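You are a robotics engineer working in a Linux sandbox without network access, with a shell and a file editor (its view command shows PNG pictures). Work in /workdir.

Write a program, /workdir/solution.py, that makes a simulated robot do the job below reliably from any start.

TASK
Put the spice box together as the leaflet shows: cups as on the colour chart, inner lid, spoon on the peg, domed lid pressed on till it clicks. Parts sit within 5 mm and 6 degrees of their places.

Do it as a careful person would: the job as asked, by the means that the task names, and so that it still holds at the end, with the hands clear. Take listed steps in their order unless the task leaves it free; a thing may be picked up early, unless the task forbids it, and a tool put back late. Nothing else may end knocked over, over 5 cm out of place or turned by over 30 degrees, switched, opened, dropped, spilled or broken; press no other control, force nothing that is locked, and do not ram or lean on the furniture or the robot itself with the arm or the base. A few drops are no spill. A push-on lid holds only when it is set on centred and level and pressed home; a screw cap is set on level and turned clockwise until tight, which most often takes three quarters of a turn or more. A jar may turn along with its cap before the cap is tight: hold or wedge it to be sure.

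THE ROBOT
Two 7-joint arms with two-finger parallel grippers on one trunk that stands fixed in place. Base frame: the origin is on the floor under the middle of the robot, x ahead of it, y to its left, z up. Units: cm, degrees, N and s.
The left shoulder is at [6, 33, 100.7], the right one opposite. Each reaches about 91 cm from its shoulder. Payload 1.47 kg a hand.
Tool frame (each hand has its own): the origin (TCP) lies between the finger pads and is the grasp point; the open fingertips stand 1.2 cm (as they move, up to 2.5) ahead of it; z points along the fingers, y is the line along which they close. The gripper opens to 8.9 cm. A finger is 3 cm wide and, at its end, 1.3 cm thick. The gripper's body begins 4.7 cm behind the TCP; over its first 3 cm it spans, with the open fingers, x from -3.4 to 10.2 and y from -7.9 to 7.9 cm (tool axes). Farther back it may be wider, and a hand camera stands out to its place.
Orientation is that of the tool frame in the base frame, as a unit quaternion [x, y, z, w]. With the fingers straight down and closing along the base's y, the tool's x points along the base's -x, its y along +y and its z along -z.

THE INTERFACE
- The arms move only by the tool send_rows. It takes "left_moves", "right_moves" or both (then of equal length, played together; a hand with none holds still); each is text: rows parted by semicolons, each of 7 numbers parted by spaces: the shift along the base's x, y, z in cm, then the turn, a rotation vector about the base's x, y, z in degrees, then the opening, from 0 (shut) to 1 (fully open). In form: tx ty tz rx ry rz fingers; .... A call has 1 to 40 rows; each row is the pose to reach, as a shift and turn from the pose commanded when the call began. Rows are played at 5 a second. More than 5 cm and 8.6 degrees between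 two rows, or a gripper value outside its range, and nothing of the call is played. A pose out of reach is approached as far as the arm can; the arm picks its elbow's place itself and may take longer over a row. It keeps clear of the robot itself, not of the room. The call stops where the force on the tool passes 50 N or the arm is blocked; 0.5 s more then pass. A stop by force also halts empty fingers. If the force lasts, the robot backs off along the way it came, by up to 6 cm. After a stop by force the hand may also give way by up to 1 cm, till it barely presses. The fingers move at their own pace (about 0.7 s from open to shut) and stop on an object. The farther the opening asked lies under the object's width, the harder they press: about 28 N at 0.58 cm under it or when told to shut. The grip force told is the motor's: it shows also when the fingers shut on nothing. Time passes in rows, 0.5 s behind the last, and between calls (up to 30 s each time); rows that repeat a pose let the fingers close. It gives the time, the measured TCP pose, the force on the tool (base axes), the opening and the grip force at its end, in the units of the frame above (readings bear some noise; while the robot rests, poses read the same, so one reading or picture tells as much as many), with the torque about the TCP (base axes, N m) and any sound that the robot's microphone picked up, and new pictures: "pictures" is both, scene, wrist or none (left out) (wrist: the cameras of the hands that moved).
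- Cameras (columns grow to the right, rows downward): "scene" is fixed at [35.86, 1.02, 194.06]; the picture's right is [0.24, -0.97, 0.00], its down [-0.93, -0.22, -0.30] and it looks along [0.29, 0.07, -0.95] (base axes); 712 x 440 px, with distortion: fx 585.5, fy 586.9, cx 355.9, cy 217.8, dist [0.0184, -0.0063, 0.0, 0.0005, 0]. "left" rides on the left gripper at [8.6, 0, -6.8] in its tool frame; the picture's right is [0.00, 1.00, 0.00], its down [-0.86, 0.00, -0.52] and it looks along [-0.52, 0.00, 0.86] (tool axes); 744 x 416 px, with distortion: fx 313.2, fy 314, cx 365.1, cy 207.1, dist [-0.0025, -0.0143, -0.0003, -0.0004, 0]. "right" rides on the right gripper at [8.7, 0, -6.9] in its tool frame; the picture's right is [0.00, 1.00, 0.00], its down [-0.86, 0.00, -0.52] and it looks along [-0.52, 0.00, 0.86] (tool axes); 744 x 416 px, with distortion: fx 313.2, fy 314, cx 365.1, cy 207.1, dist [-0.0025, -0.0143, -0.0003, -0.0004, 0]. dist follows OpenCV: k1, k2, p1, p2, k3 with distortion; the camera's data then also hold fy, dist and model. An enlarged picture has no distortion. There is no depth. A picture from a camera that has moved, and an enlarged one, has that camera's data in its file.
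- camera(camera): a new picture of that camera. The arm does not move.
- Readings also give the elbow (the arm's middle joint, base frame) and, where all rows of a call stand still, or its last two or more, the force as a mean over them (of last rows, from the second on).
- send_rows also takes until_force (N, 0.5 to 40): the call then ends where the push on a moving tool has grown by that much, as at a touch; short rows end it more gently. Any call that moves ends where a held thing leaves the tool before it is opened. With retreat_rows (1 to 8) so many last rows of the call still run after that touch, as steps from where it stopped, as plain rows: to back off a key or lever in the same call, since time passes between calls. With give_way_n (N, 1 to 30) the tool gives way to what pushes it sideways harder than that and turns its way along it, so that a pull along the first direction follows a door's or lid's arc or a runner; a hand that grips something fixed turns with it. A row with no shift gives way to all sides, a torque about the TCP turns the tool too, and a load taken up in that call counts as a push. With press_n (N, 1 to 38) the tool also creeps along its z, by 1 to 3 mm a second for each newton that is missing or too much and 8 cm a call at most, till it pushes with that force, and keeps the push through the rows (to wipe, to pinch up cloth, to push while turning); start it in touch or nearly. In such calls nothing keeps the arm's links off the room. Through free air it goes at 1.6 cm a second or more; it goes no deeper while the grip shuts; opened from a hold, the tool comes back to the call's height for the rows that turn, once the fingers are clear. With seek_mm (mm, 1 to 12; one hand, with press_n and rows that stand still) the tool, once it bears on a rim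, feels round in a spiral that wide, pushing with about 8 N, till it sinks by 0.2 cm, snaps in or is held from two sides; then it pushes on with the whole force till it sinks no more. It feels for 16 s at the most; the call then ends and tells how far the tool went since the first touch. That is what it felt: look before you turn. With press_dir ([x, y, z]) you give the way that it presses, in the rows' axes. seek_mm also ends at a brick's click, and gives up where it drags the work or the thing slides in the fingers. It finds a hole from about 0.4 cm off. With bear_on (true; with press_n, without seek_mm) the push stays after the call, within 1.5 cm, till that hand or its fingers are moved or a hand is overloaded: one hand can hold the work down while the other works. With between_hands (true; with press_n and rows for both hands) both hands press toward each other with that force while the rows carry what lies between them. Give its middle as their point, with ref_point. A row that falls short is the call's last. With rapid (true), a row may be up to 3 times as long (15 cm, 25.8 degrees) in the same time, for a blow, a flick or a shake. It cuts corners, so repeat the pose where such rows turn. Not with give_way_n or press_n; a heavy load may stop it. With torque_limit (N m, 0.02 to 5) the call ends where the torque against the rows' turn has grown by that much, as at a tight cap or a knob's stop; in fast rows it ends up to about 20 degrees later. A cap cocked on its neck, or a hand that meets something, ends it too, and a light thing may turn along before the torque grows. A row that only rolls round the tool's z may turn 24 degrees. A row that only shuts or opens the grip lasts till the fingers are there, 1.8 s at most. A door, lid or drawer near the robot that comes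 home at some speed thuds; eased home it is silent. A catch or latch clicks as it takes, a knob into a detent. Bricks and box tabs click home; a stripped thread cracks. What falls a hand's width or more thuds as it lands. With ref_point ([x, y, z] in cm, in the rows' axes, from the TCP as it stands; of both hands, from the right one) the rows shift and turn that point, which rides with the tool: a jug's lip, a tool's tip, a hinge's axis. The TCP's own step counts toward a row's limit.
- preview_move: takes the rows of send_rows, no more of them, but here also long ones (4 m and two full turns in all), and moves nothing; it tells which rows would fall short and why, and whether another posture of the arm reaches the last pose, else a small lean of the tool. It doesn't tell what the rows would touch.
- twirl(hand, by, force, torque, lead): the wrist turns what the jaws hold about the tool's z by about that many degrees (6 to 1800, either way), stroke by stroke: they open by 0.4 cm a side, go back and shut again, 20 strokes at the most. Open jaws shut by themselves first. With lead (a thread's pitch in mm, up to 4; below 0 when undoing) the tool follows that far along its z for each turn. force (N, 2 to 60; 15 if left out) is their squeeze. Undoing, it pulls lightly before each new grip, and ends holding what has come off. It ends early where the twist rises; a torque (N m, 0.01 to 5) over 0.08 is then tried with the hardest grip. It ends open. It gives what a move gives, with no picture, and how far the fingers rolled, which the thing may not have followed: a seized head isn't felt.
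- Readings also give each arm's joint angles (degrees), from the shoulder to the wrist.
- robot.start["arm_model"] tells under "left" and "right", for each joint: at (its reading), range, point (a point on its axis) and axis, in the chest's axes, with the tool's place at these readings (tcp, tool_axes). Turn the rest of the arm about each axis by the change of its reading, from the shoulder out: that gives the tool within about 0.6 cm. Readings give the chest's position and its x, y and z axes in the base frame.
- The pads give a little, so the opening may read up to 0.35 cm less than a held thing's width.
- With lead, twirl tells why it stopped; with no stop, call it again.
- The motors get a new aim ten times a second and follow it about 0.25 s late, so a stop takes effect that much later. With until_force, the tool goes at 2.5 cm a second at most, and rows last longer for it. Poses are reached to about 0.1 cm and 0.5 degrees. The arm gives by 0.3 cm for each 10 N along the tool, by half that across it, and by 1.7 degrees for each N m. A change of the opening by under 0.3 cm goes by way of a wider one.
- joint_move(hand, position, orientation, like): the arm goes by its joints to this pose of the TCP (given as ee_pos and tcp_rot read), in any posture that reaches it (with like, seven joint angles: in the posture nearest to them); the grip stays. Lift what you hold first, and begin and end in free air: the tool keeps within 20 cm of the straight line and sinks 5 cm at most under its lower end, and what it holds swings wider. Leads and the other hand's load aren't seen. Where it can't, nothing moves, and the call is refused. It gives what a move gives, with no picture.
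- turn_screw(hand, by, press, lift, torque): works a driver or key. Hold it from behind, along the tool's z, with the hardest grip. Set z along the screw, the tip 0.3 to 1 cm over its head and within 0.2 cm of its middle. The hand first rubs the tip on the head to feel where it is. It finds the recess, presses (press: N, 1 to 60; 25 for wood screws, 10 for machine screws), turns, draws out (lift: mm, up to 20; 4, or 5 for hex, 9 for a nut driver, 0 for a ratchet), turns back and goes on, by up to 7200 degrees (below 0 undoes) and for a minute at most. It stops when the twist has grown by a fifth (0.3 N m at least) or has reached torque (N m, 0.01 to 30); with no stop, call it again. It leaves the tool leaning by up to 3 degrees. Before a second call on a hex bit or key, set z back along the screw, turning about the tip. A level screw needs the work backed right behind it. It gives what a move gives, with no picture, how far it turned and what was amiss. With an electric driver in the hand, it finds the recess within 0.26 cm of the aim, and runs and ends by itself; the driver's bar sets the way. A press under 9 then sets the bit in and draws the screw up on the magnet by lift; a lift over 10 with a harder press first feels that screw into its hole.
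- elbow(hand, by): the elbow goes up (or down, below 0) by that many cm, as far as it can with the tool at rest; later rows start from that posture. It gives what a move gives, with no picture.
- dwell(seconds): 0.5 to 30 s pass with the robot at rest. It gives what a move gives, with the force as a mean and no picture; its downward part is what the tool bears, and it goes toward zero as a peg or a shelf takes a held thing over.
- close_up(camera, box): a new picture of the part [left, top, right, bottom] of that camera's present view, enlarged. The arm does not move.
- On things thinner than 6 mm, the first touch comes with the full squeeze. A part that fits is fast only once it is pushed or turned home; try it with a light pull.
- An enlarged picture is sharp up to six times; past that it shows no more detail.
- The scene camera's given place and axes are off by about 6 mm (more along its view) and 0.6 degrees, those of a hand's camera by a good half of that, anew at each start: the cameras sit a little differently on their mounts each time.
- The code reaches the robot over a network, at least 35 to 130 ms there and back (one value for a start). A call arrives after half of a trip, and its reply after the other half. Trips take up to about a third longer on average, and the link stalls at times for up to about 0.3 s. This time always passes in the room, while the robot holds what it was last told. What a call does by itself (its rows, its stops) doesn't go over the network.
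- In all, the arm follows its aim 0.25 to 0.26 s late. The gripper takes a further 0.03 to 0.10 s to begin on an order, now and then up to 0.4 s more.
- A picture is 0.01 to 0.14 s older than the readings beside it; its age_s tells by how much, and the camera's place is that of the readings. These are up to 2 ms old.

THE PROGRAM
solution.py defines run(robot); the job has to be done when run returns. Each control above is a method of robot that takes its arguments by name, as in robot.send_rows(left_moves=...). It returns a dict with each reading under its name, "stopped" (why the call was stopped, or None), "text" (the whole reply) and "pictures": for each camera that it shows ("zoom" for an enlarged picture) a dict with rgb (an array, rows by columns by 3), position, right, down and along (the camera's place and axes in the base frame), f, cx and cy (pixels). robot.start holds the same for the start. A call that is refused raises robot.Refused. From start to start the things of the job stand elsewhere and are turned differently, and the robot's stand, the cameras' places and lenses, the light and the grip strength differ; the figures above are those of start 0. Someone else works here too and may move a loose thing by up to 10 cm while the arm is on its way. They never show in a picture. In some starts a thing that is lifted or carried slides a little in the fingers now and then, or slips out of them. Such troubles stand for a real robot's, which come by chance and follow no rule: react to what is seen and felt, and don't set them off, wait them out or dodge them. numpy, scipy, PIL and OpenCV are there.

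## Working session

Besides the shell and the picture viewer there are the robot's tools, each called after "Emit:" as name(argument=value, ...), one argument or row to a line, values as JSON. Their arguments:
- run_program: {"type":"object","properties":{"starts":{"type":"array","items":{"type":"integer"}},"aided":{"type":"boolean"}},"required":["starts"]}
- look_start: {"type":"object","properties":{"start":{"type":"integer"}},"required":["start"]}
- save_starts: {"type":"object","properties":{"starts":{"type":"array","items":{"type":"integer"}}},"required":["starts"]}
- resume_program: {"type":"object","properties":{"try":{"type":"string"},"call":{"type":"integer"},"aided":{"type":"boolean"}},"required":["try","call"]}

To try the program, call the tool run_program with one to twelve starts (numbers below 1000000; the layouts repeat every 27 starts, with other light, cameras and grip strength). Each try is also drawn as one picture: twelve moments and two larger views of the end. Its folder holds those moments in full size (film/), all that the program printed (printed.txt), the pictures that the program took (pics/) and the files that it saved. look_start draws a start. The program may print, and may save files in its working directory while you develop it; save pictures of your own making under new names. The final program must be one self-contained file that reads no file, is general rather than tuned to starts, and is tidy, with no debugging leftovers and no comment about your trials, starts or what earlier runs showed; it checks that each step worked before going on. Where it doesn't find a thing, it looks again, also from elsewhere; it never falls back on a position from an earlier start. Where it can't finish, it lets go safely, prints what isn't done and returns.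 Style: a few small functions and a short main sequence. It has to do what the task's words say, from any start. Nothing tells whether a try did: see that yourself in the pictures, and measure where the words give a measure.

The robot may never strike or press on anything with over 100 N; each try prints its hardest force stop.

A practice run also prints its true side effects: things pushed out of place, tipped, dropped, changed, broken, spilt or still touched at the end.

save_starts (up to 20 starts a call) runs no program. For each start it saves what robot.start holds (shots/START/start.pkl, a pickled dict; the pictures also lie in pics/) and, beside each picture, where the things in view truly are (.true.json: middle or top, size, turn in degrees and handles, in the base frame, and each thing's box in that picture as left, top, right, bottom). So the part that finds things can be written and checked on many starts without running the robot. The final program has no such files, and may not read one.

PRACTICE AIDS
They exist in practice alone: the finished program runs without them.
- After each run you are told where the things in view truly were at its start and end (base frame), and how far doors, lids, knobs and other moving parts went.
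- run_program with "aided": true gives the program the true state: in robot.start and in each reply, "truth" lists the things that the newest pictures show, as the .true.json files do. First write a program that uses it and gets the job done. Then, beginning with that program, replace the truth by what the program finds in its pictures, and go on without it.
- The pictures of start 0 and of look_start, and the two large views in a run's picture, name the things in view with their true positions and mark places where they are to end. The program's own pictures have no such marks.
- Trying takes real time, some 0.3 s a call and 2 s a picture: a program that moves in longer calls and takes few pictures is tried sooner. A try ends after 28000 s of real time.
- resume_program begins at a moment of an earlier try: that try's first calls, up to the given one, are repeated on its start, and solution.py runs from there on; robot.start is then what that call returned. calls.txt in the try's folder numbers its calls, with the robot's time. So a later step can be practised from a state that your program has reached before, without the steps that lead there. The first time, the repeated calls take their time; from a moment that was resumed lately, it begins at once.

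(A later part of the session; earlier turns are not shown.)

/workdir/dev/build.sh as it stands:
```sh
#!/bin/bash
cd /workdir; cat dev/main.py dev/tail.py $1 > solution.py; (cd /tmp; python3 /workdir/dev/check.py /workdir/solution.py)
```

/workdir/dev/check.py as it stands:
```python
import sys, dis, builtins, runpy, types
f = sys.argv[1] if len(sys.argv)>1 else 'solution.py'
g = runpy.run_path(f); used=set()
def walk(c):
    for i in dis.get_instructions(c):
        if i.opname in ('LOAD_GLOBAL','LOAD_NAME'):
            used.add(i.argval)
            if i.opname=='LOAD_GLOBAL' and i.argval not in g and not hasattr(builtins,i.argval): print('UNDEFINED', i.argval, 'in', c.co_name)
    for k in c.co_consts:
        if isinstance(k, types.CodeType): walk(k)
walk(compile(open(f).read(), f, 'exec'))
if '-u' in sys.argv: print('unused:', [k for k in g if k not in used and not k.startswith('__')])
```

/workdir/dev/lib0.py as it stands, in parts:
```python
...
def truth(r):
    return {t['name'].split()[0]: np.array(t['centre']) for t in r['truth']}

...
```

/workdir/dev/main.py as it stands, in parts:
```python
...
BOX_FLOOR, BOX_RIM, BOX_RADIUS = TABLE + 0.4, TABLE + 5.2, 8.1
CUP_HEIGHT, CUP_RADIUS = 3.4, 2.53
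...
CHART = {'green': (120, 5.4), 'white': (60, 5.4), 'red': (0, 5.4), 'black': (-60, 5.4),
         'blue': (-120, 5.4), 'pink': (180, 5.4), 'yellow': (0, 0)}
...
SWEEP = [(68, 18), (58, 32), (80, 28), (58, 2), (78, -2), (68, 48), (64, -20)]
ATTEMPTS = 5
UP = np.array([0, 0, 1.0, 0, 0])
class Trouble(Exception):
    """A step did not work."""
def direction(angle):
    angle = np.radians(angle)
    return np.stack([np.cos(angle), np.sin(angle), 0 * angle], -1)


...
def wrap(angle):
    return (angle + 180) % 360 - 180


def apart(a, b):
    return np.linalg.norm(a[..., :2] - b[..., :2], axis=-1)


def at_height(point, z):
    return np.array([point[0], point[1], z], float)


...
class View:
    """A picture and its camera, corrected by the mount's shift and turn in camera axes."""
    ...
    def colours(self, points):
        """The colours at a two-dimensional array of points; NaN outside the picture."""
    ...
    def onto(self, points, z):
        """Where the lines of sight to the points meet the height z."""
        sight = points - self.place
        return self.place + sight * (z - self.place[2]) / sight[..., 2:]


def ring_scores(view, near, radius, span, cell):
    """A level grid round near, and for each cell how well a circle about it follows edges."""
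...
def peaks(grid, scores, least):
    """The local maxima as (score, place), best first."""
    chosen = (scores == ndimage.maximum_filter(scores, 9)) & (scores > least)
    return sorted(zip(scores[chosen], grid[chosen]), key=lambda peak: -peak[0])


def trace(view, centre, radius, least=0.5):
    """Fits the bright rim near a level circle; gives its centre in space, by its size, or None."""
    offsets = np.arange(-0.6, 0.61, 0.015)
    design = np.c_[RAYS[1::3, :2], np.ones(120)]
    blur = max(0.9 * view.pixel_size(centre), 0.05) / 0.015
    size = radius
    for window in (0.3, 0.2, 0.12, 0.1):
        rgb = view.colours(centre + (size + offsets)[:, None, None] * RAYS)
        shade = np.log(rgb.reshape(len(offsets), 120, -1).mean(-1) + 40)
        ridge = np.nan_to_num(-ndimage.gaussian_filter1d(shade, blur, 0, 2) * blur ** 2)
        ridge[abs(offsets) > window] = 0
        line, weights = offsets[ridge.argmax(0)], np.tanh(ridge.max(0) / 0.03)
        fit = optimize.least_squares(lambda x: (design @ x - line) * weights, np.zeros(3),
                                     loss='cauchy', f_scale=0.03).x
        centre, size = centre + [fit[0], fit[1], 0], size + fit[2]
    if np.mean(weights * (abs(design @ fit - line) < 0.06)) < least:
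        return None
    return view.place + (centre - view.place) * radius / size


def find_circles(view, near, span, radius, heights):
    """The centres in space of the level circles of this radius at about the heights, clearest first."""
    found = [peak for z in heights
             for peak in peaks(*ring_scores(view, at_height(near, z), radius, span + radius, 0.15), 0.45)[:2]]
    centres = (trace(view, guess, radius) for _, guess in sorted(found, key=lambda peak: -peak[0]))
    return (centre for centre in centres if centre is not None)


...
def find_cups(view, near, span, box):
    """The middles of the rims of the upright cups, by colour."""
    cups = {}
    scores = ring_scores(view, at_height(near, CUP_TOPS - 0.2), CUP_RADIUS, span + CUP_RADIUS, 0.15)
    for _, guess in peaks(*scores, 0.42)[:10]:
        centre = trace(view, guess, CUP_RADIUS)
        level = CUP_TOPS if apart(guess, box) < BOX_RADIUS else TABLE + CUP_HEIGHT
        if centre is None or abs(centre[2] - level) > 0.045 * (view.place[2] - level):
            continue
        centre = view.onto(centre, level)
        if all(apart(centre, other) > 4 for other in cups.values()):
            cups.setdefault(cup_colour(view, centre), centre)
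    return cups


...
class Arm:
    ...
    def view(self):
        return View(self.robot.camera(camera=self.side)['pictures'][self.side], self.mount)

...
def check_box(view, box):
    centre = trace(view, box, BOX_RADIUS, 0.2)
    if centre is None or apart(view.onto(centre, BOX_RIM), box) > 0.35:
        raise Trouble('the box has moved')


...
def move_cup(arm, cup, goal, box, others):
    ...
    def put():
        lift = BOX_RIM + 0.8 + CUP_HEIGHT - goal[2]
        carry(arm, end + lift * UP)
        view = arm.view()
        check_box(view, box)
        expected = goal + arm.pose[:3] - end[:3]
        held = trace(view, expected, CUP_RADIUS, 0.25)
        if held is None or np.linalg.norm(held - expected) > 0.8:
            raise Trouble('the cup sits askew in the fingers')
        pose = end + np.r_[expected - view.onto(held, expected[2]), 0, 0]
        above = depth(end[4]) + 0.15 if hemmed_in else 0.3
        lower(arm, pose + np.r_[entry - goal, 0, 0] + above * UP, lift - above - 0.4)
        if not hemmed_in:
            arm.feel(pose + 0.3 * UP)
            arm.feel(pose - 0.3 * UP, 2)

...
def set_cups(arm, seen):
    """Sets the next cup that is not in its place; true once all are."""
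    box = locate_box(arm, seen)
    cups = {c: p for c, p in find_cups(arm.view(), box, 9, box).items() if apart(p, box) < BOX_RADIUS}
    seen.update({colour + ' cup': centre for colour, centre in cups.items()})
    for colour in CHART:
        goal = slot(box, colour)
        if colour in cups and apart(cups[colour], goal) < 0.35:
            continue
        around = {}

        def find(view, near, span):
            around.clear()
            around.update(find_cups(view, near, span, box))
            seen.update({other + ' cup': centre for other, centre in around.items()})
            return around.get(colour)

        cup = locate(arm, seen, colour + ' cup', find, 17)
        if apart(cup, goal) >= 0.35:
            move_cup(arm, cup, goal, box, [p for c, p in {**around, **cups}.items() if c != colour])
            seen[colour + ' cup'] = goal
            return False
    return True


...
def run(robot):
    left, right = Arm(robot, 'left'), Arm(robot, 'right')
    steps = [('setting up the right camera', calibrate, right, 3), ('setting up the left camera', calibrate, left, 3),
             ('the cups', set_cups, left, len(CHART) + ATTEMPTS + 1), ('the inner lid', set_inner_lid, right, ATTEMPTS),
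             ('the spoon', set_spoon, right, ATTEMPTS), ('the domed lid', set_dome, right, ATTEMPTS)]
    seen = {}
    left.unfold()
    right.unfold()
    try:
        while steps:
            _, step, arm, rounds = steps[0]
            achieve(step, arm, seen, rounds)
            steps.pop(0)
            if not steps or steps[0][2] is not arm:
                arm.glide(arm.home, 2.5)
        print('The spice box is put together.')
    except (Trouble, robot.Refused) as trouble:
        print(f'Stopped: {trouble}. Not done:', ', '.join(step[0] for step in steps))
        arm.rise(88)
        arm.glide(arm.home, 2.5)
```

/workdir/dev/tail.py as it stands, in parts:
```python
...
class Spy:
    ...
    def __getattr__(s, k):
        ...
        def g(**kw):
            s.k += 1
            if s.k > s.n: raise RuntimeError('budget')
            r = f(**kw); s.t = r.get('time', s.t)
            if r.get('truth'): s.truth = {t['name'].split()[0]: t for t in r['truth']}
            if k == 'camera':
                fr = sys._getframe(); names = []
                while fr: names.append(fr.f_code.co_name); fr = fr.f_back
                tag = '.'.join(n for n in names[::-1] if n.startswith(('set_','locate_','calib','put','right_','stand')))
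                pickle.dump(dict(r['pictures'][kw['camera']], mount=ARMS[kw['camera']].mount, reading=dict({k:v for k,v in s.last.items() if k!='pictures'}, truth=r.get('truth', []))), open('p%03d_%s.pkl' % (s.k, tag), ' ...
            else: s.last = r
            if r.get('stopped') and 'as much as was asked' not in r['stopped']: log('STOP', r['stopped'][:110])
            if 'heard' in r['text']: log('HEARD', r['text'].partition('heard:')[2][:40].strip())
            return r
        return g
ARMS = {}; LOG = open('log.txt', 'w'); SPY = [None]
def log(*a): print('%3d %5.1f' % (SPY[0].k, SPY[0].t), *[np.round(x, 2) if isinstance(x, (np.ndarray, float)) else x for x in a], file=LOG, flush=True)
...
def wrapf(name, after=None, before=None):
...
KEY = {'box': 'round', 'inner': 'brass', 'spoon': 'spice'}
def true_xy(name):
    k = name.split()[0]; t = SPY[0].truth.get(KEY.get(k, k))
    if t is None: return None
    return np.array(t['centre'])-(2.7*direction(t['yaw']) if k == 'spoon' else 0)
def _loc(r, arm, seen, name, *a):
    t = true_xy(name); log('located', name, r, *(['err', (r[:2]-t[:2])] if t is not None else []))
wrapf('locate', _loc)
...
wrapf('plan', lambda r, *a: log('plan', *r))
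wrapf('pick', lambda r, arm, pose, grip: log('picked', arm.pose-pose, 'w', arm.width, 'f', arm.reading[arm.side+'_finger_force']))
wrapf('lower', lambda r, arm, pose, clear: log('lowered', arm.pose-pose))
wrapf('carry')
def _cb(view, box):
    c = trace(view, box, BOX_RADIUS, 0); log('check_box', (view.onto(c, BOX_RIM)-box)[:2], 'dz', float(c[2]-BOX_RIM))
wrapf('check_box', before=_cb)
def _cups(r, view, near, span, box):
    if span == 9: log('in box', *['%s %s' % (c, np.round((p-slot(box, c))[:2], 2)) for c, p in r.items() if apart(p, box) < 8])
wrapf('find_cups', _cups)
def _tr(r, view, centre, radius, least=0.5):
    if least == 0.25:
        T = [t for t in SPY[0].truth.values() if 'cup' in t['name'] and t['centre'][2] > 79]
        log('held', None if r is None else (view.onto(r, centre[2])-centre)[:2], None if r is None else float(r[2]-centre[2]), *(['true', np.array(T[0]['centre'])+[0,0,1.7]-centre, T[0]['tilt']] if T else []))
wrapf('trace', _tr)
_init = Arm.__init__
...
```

View /workdir/runs/020_start203/film.png

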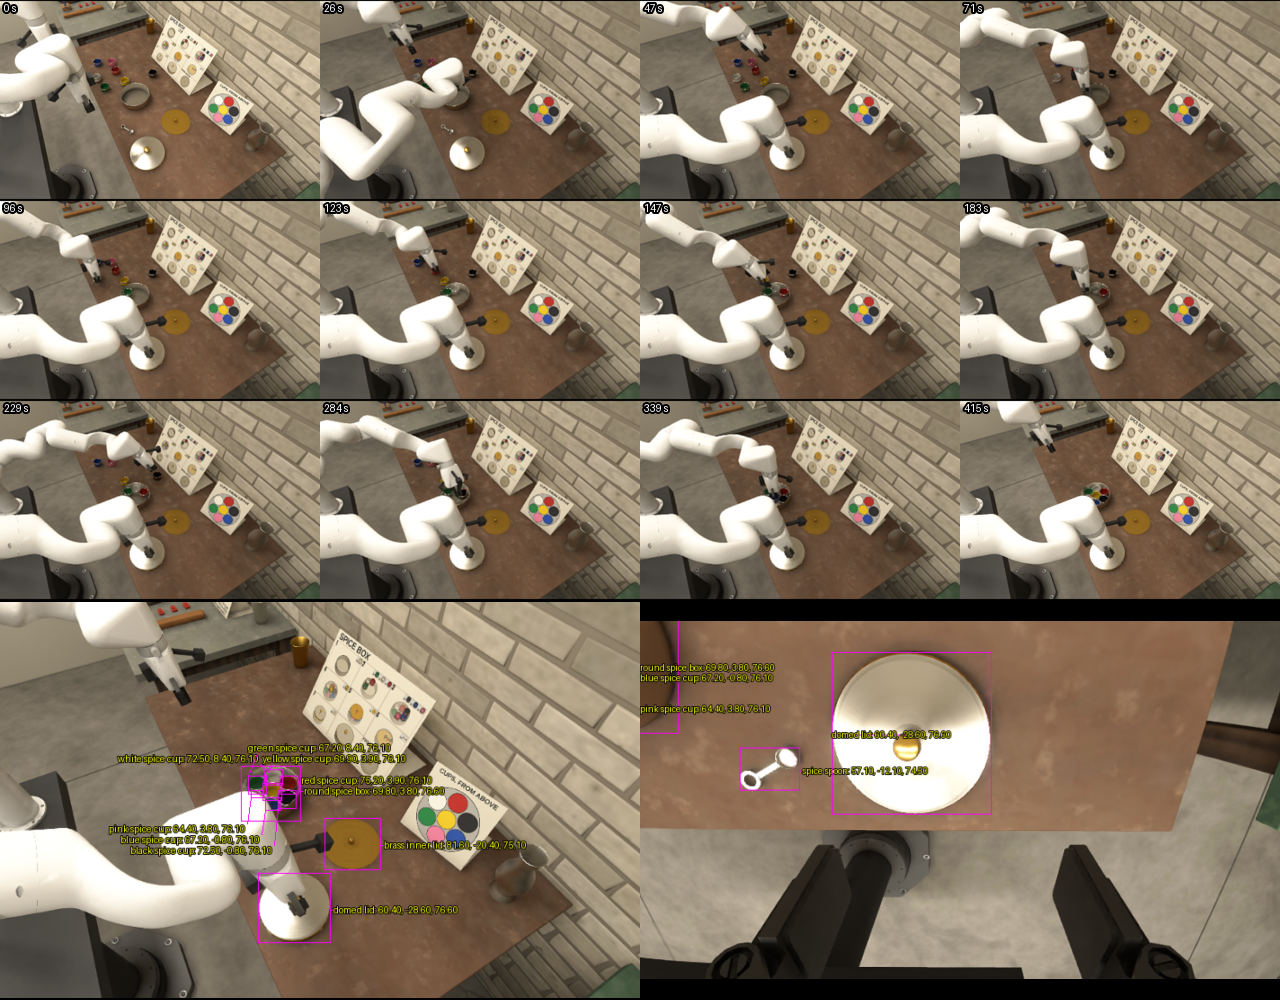

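```bash
cd /workdir; cat > dev/t9.py <<'E'
import sys,glob,pickle; sys.path.insert(0,'dev')
from main import *
np.set_printoptions(precision=2,suppress=True,linewidth=200)
load=lambda f: pickle.load(open(f,'rb'))
rows=[]
for f in sys.argv[1:]:
    p=load(f); v=View(p,p['mount']); T={t['name'].split()[0]:t for t in p['reading']['truth']}
    c=at_height(T['round']['centre'],BOX_RIM)
    im=v.colours(c+np.arange(6.8,8.9,0.015)[:,None,None]*direction(np.arange(0,360,0.33)))
    im=np.nan_to_num(im).clip(0,255).astype(np.uint8)[::-1,:,::-1].copy()
    for r in (7.5,8.1): im[int((8.9-r)/0.015),::20]=(0,255,0)
    cv2.putText(im,f[5:],(3,12),0,0.4,(0,255,255),1); rows.append(im)
cv2.imwrite('pics/m1.png',np.vstack(rows))
E
python3 dev/t9.py runs/020_start200/p180* runs/020_start200/p200* runs/020_start200/p217* runs/020_start200/p294* runs/020_start201/p217* runs/020_start202/p252* runs/020_start202/p263*
```

```text
(no output)
```

View /workdir/pics/m1.png

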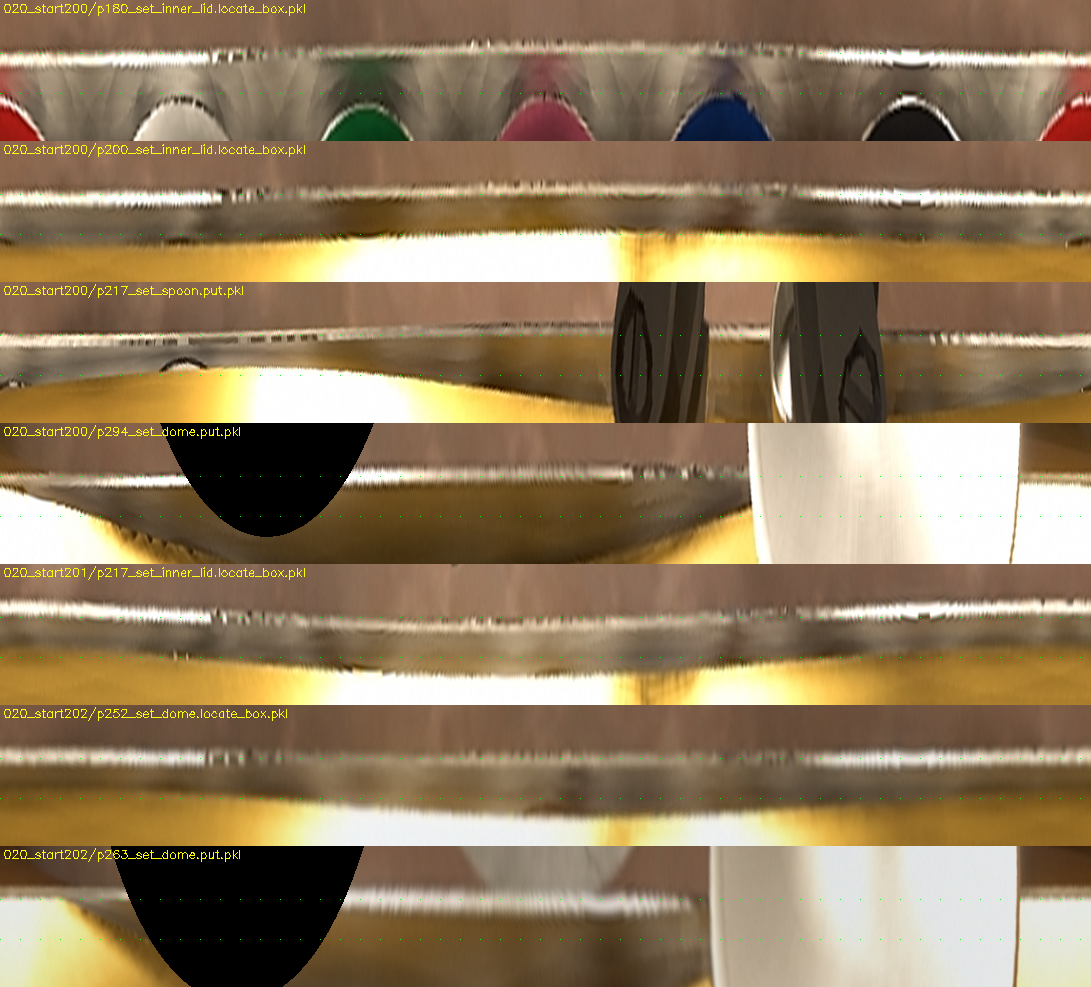

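```bash
cd /workdir; python3 - <<'E'
s=open('dev/main.py').read()
s=s.replace('''def trace(view, centre, radius, least=0.5):
    """Fits the bright rim near a level circle; gives its centre in space, by its size, or None."""''','''def trace(view, centre, radius):
    """Fits the bright rim near a level circle: the share of it seen, and its centre in space by its size."""''')
s=s.replace('''    if np.mean(weights * (abs(design @ fit - line) < 0.06)) < least:
        return None
    return view.place + (centre - view.place) * radius / size
''','''    share = np.mean(weights * (abs(design @ fit - line) < 0.06))
    return share, view.place + (centre - view.place) * radius / size
''')
s=s.replace('''    found = [peak for z in heights
             for peak in peaks(*ring_scores(view, at_height(near, z), radius, span + radius, 0.15), 0.45)[:2]]
    centres = (trace(view, guess, radius) for _, guess in sorted(found, key=lambda peak: -peak[0]))
    return (centre for centre in centres if centre is not None)
''','''    found = [trace(view, guess, radius) for z in heights
             for _, guess in peaks(*ring_scores(view, at_height(near, z), radius, span + radius, 0.15), 0.45)[:2]]
    return (centre for share, centre in sorted(found, key=lambda circle: -circle[0]) if share > 0.5)
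''')
s=s.replace('''        centre = trace(view, guess, CUP_RADIUS)
        level''','''        share, centre = trace(view, guess, CUP_RADIUS)
        level''').replace("if centre is None or abs(centre[2] - level) > 0.045","if share < 0.5 or abs(centre[2] - level) > 0.045")
s=s.replace('''    centre = trace(view, box, BOX_RADIUS, 0.2)
    if centre is None or apart(view.onto(centre, BOX_RIM), box) > 0.35:''','''    share, centre = trace(view, box, BOX_RADIUS)
    if share < 0.25 or apart(view.onto(centre, BOX_RIM), box) > 0.35:''')
open('dev/main.py','w').write(s)
E
cat > dev/t10.py <<'E'
import sys,glob,pickle; sys.path.insert(0,'dev')
from main import *
np.set_printoptions(precision=2,suppress=True,linewidth=200)
load=lambda f: pickle.load(open(f,'rb'))
for f in sorted(glob.glob('runs/020_*/p*_set_[isd]*.pkl')):
    p=load(f); v=View(p,p['mount']); T={t['name'].split()[0]:t for t in p['reading']['truth']}
    if 'round' not in T: continue
    c=at_height(T['round']['centre'],BOX_RIM)
    if 'locate_box' in f:
        out=[]
        for z in BOX_RIM+np.array([-0.7,0,0.7]):
            for sc,g in peaks(*ring_scores(v,at_height(c,z),BOX_RADIUS,21,0.15),0.45)[:2]:
                sh,q=trace(v,g,BOX_RADIUS); out.append('%.2f %.2f %s'%(sc,sh,np.r_[(v.onto(q,BOX_RIM)-c)[:2],q[2]-BOX_RIM]))
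        print(f[14:24],*out,sep=' | ')
    elif 'put' in f:
        sh,q=trace(v,c,BOX_RADIUS); print(f[14:],'%.2f'%sh,(v.onto(q,BOX_RIM)-c)[:2],'off:',*['%.2f'%trace(v,c+d,BOX_RADIUS)[0] for d in np.array([[2,0,0],[0,2,0],[-3,0,0],[0,-3,0],[4,4,0],[0,6,0]])])
E
python3 dev/t10.py
```

```text
200/p180_s | 0.57 0.48 [-0.07  0.17 -0.37] | 0.68 0.93 [-0.08 -0.01 -0.02] | 0.49 0.92 [-0.08 -0.01 -0.02]
200/p191_set_inner_lid.put.pkl 0.40 [-0.05 -0.01] off: 0.12 0.12 0.14 0.20 0.13 0.10
200/p200_s | 0.78 0.53 [ 0.3  -0.1  -0.95] | 0.73 0.97 [-0.07 -0.02  0.  ] | 0.49 0.98 [-0.07 -0.02  0.  ] | 0.48 0.27 [-0.09 -1.05  0.62]
200/p204_s | 0.81 0.49 [ 0.28  0.07 -0.96] | 0.73 0.99 [-0.1   0.   -0.01] | 0.49 1.00 [-0.1   0.   -0.01] | 0.48 0.27 [ 0.19 -1.06  0.76]
200/p217_set_spoon.put.pkl 0.84 [-0.06  0.02] off: 0.17 0.24 0.16 0.15 0.11 0.11
200/p225_s | 0.80 0.54 [ 0.29 -0.09 -0.98] | 0.72 0.97 [-0.1  -0.    0.01] | 0.49 0.99 [-0.1  -0.    0.01] | 0.48 0.29 [ 0.12 -0.87  0.31]
200/p236_set_spoon.put.pkl 0.85 [-0.07  0.01] off: 0.17 0.17 0.14 0.15 0.10 0.11
200/p244_s | 0.80 0.50 [ 0.3  -0.09 -1.  ] | 0.75 0.97 [-0.08 -0.03 -0.02] | 0.48 0.98 [-0.08 -0.03 -0.02] | 0.48 0.26 [ 0.21 -1.04  0.6 ]
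200/p255_set_spoon.put.pkl 0.84 [-0.05  0.02] off: 0.15 0.23 0.16 0.16 0.14 0.13
200/p262_s | 0.80 0.55 [ 0.26 -0.1  -0.98] | 0.75 0.97 [-0.11 -0.02 -0.  ] | 0.49 0.24 [ 0.06 -1.06  0.77] | 0.49 0.97 [-0.11 -0.02 -0.  ]
200/p268_s | 0.80 0.55 [ 0.29 -0.11 -0.98] | 0.74 0.99 [-0.08 -0.03 -0.  ] | 0.50 0.99 [-0.08 -0.03 -0.  ] | 0.49 0.27 [ 0.16 -1.08  0.84]
200/p283_s | 0.81 0.54 [ 0.27 -0.04 -0.99] | 0.74 0.97 [-0.1   0.03 -0.01] | 0.49 0.25 [ 0.12 -0.97  0.69] | 0.48 0.96 [-0.1   0.04 -0.01]
200/p294_set_dome.put.pkl 0.57 [-0.04 -0.03] off: 0.19 0.11 0.14 0.15 0.07 0.07
201/p197_s | 0.55 0.38 [ 0.25  0.29 -0.9 ] | 0.69 0.93 [ 0.12 -0.07  0.01] | 0.53 0.95 [ 0.12 -0.07  0.01]
201/p208_set_inner_lid.put.pkl 0.46 [ 0.14 -0.07] off: 0.13 0.12 0.06 0.17 0.13 0.06
201/p217_s | 0.79 0.40 [ 0.14 -0.46 -0.92] | 0.74 0.96 [ 0.14 -0.05  0.02] | 0.52 0.96 [ 0.14 -0.05  0.02] | 0.47 0.21 [-0.05  1.03  0.96]
201/p221_s | 0.78 0.45 [ 0.55 -0.19 -1.15] | 0.74 0.96 [ 0.12 -0.07  0.  ] | 0.50 0.96 [ 0.12 -0.07  0.  ] | 0.48 0.23 [0.19 0.91 0.64]
201/p235_s | 0.78 0.52 [ 0.34 -0.4  -1.12] | 0.74 0.96 [ 0.12 -0.06 -0.02] | 0.50 0.96 [ 0.12 -0.06 -0.02] | 0.47 0.22 [0.05 0.98 0.78]
201/p248_set_spoon.put.pkl 0.80 [ 0.15 -0.02] off: 0.16 0.16 0.14 0.13 0.11 0.12
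201/p255_s | 0.78 0.50 [ 0.45 -0.24 -1.12] | 0.73 1.00 [ 0.09 -0.02  0.01] | 0.51 1.00 [ 0.09 -0.02  0.01] | 0.47 0.19 [-0.11  1.04  0.83]
201/p261_s | 0.77 0.53 [ 0.32 -0.41 -1.08] | 0.72 0.97 [ 0.12 -0.06  0.01] | 0.50 0.97 [ 0.12 -0.06  0.01] | 0.46 0.18 [-0.25  1.14  0.89]
201/p272_set_dome.put.pkl 0.54 [0.08 0.02] off: 0.17 0.09 0.10 0.15 0.08 0.07
201/p280_s | 0.78 0.44 [ 0.07 -0.47 -0.96] | 0.70 0.97 [ 0.1  -0.06 -0.01] | 0.49 0.98 [ 0.1  -0.06 -0.01] | 0.48 0.20 [0.09 0.99 0.84]
201/p289_set_dome.put.pkl 0.54 [ 0.1  -0.02] off: 0.15 0.08 0.10 0.15 0.07 0.06
202/p202_s | 0.58 0.86 [ 0.05 -0.   -0.02] | 0.58 0.86 [ 0.05 -0.   -0.02] | 0.75 0.87 [ 0.05 -0.   -0.02] | 0.55 0.87 [ 0.05 -0.01 -0.02]
202/p213_set_inner_lid.put.pkl 0.43 [ 0.07 -0.01] off: 0.09 0.14 0.04 0.14 0.08 0.07
202/p222_s | 0.80 0.46 [ 0.26 -0.3  -1.02] | 0.76 0.94 [ 0.04  0.04 -0.01] | 0.54 0.95 [ 0.04  0.04 -0.01] | 0.47 0.17 [0.22 1.09 0.55]
202/p226_s | 0.79 0.41 [ 0.1  -0.34 -0.88] | 0.76 0.95 [ 0.04  0.02 -0.02] | 0.55 0.95 [ 0.04  0.02 -0.02] | 0.48 0.20 [ 0.31 -0.88  0.49]
202/p239_set_spoon.put.pkl 0.85 [ 0.08 -0.  ] off: 0.19 0.11 0.12 0.14 0.11 0.09
202/p246_s | 0.79 0.42 [ 0.1  -0.35 -0.91] | 0.75 0.96 [ 0.06  0.01 -0.02] | 0.54 0.95 [ 0.06  0.01 -0.02] | 0.47 0.22 [ 0.24 -0.88  0.41]
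202/p252_s | 0.80 0.49 [ 0.24 -0.33 -1.05] | 0.75 0.94 [ 0.03  0.01 -0.01] | 0.55 0.94 [ 0.03  0.01 -0.01] | 0.48 0.22 [ 0.07 -0.89  0.45]
202/p263_set_dome.put.pkl 0.46 [0.01 0.06] off: 0.09 0.08 0.07 0.13 0.05 0.06
202/p271_s | 0.79 0.48 [ 0.51 -0.1  -1.23] | 0.75 0.94 [ 0.04  0.   -0.02] | 0.52 0.96 [ 0.05  0.   -0.02] | 0.47 0.23 [ 0.22 -0.91  0.4 ]
202/p280_set_dome.put.pkl 0.48 [0.03 0.03] off: 0.10 0.09 0.09 0.13 0.05 0.11
```

```bash
cd /workdir; python3 - <<'E'
s=open('dev/main.py').read()
s=s.replace("if share > 0.5)\n","if share > 0.6)\n").replace("if share < 0.25 or apart(view.onto","if share < 0.3 or apart(view.onto")
s=s.replace('''        held = trace(view, expected, CUP_RADIUS, 0.25)
        if held is None or np.linalg.norm(held - expected) > 0.8:
            raise Trouble('the cup sits askew in the fingers')
        pose = end + np.r_[expected - view.onto(held, expected[2]), 0, 0]
''','''        share, held = trace(view, expected, CUP_RADIUS)
        if share < 0.25 or apart(held, expected) > 0.5:
            raise Trouble('the cup sits askew in the fingers')
        pose = end if hemmed_in else end + max(expected[2] - held[2], 0) * UP
''')
s=s.replace("len(CHART) + ATTEMPTS + 1","len(CHART) + 2 * ATTEMPTS").replace("ATTEMPTS = 5","ATTEMPTS = 7")
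s=s.replace("if colour in cups and apart(cups[colour], goal) < 0.35:","if colour in cups and apart(cups[colour], goal) < 0.4:").replace("if apart(cup, goal) >= 0.35:","if apart(cup, goal) >= 0.4:")
open('dev/main.py','w').write(s)
s=open('dev/tail.py').read()
a=s.index('def _cb('); b=s.index("wrapf('check_box'")
s=s[:a]+'''def _cb(view, box):
    sh, c = trace(view, box, BOX_RADIUS); log('check_box', float(sh), (view.onto(c, BOX_RIM)-box)[:2])
    if HELD and HELD[0] in SPY[0].truth and HELD[2] is not None:
        arm, t = HELD[1], SPY[0].truth[HELD[0]]
        log('inhand', HELD[0], rel(arm, t)-HELD[2], 'tilt', t['tilt'], 'yaw', float(wrap(t['yaw']-arm.pose[3]-HELD[3])), 'lean', int(arm.pose[4]), 'w', arm.width)
HELD = []; LAST = [None]
def rel(arm, t): return Rotation.from_euler('z', -arm.pose[3], degrees=True).apply(np.array(t['centre'])-arm.pose[:3])
'''+s[b:]
s=s.replace("    t = true_xy(name); log(","    k = name.split()[0]; LAST[0] = KEY.get(k, k); LAST[1:] = [SPY[0].truth.get(LAST[0])]; t = true_xy(name); log(")
s=s.replace("wrapf('pick', lambda r, arm, pose, grip: log('picked', arm.pose-pose, 'w', arm.width, 'f', arm.reading[arm.side+'_finger_force']))","""def _pk(r, arm, pose, grip):
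    t = LAST[1]; HELD[:] = [LAST[0], arm, None if t is None else rel(arm, t), None if t is None else t['yaw']-arm.pose[3]]
    log('picked', arm.pose-pose, 'w', arm.width, 'f', arm.reading[arm.side+'_finger_force'])
wrapf('pick', _pk)""")
a=s.index('def _tr('); b=s.index("wrapf('trace'")
s=s[:a]+'''def _tr(r, view, centre, radius):
    if sys._getframe(2).f_code.co_name == 'put' and radius < 3: log('held', float(r[0]), r[1]-centre)
'''+s[b:]
s=s.replace("wrapf('carry')","""def _carry(arm, pose): pass
wrapf('carry')""")
s=s.replace("""log('STOP', r['stopped'][:110])""","""log('STOP', r['stopped'][:110], 'at', r[('left' if 'left_moves' in kw else 'right')+'_ee_pos'])""")
s=s.replace("""            if k == 'camera':
""","""            if k == 'camera':
                for t in r.get('truth', []):
                    if t['tilt'] > 3 and t['name'] not in ODD and 'chart' not in t['name'] and 'leaf' not in t['name']: ODD.add(t['name']); log('TILTED', t['name'], t['centre'], t['tilt'], t['yaw'])
                    if t['tilt'] <= 3: ODD.discard(t['name'])
""").replace("ARMS = {};","ODD = set(); ARMS = {};")
open('dev/tail.py','w').write(s)
E
dev/build.sh
```

```text
(no output)
```

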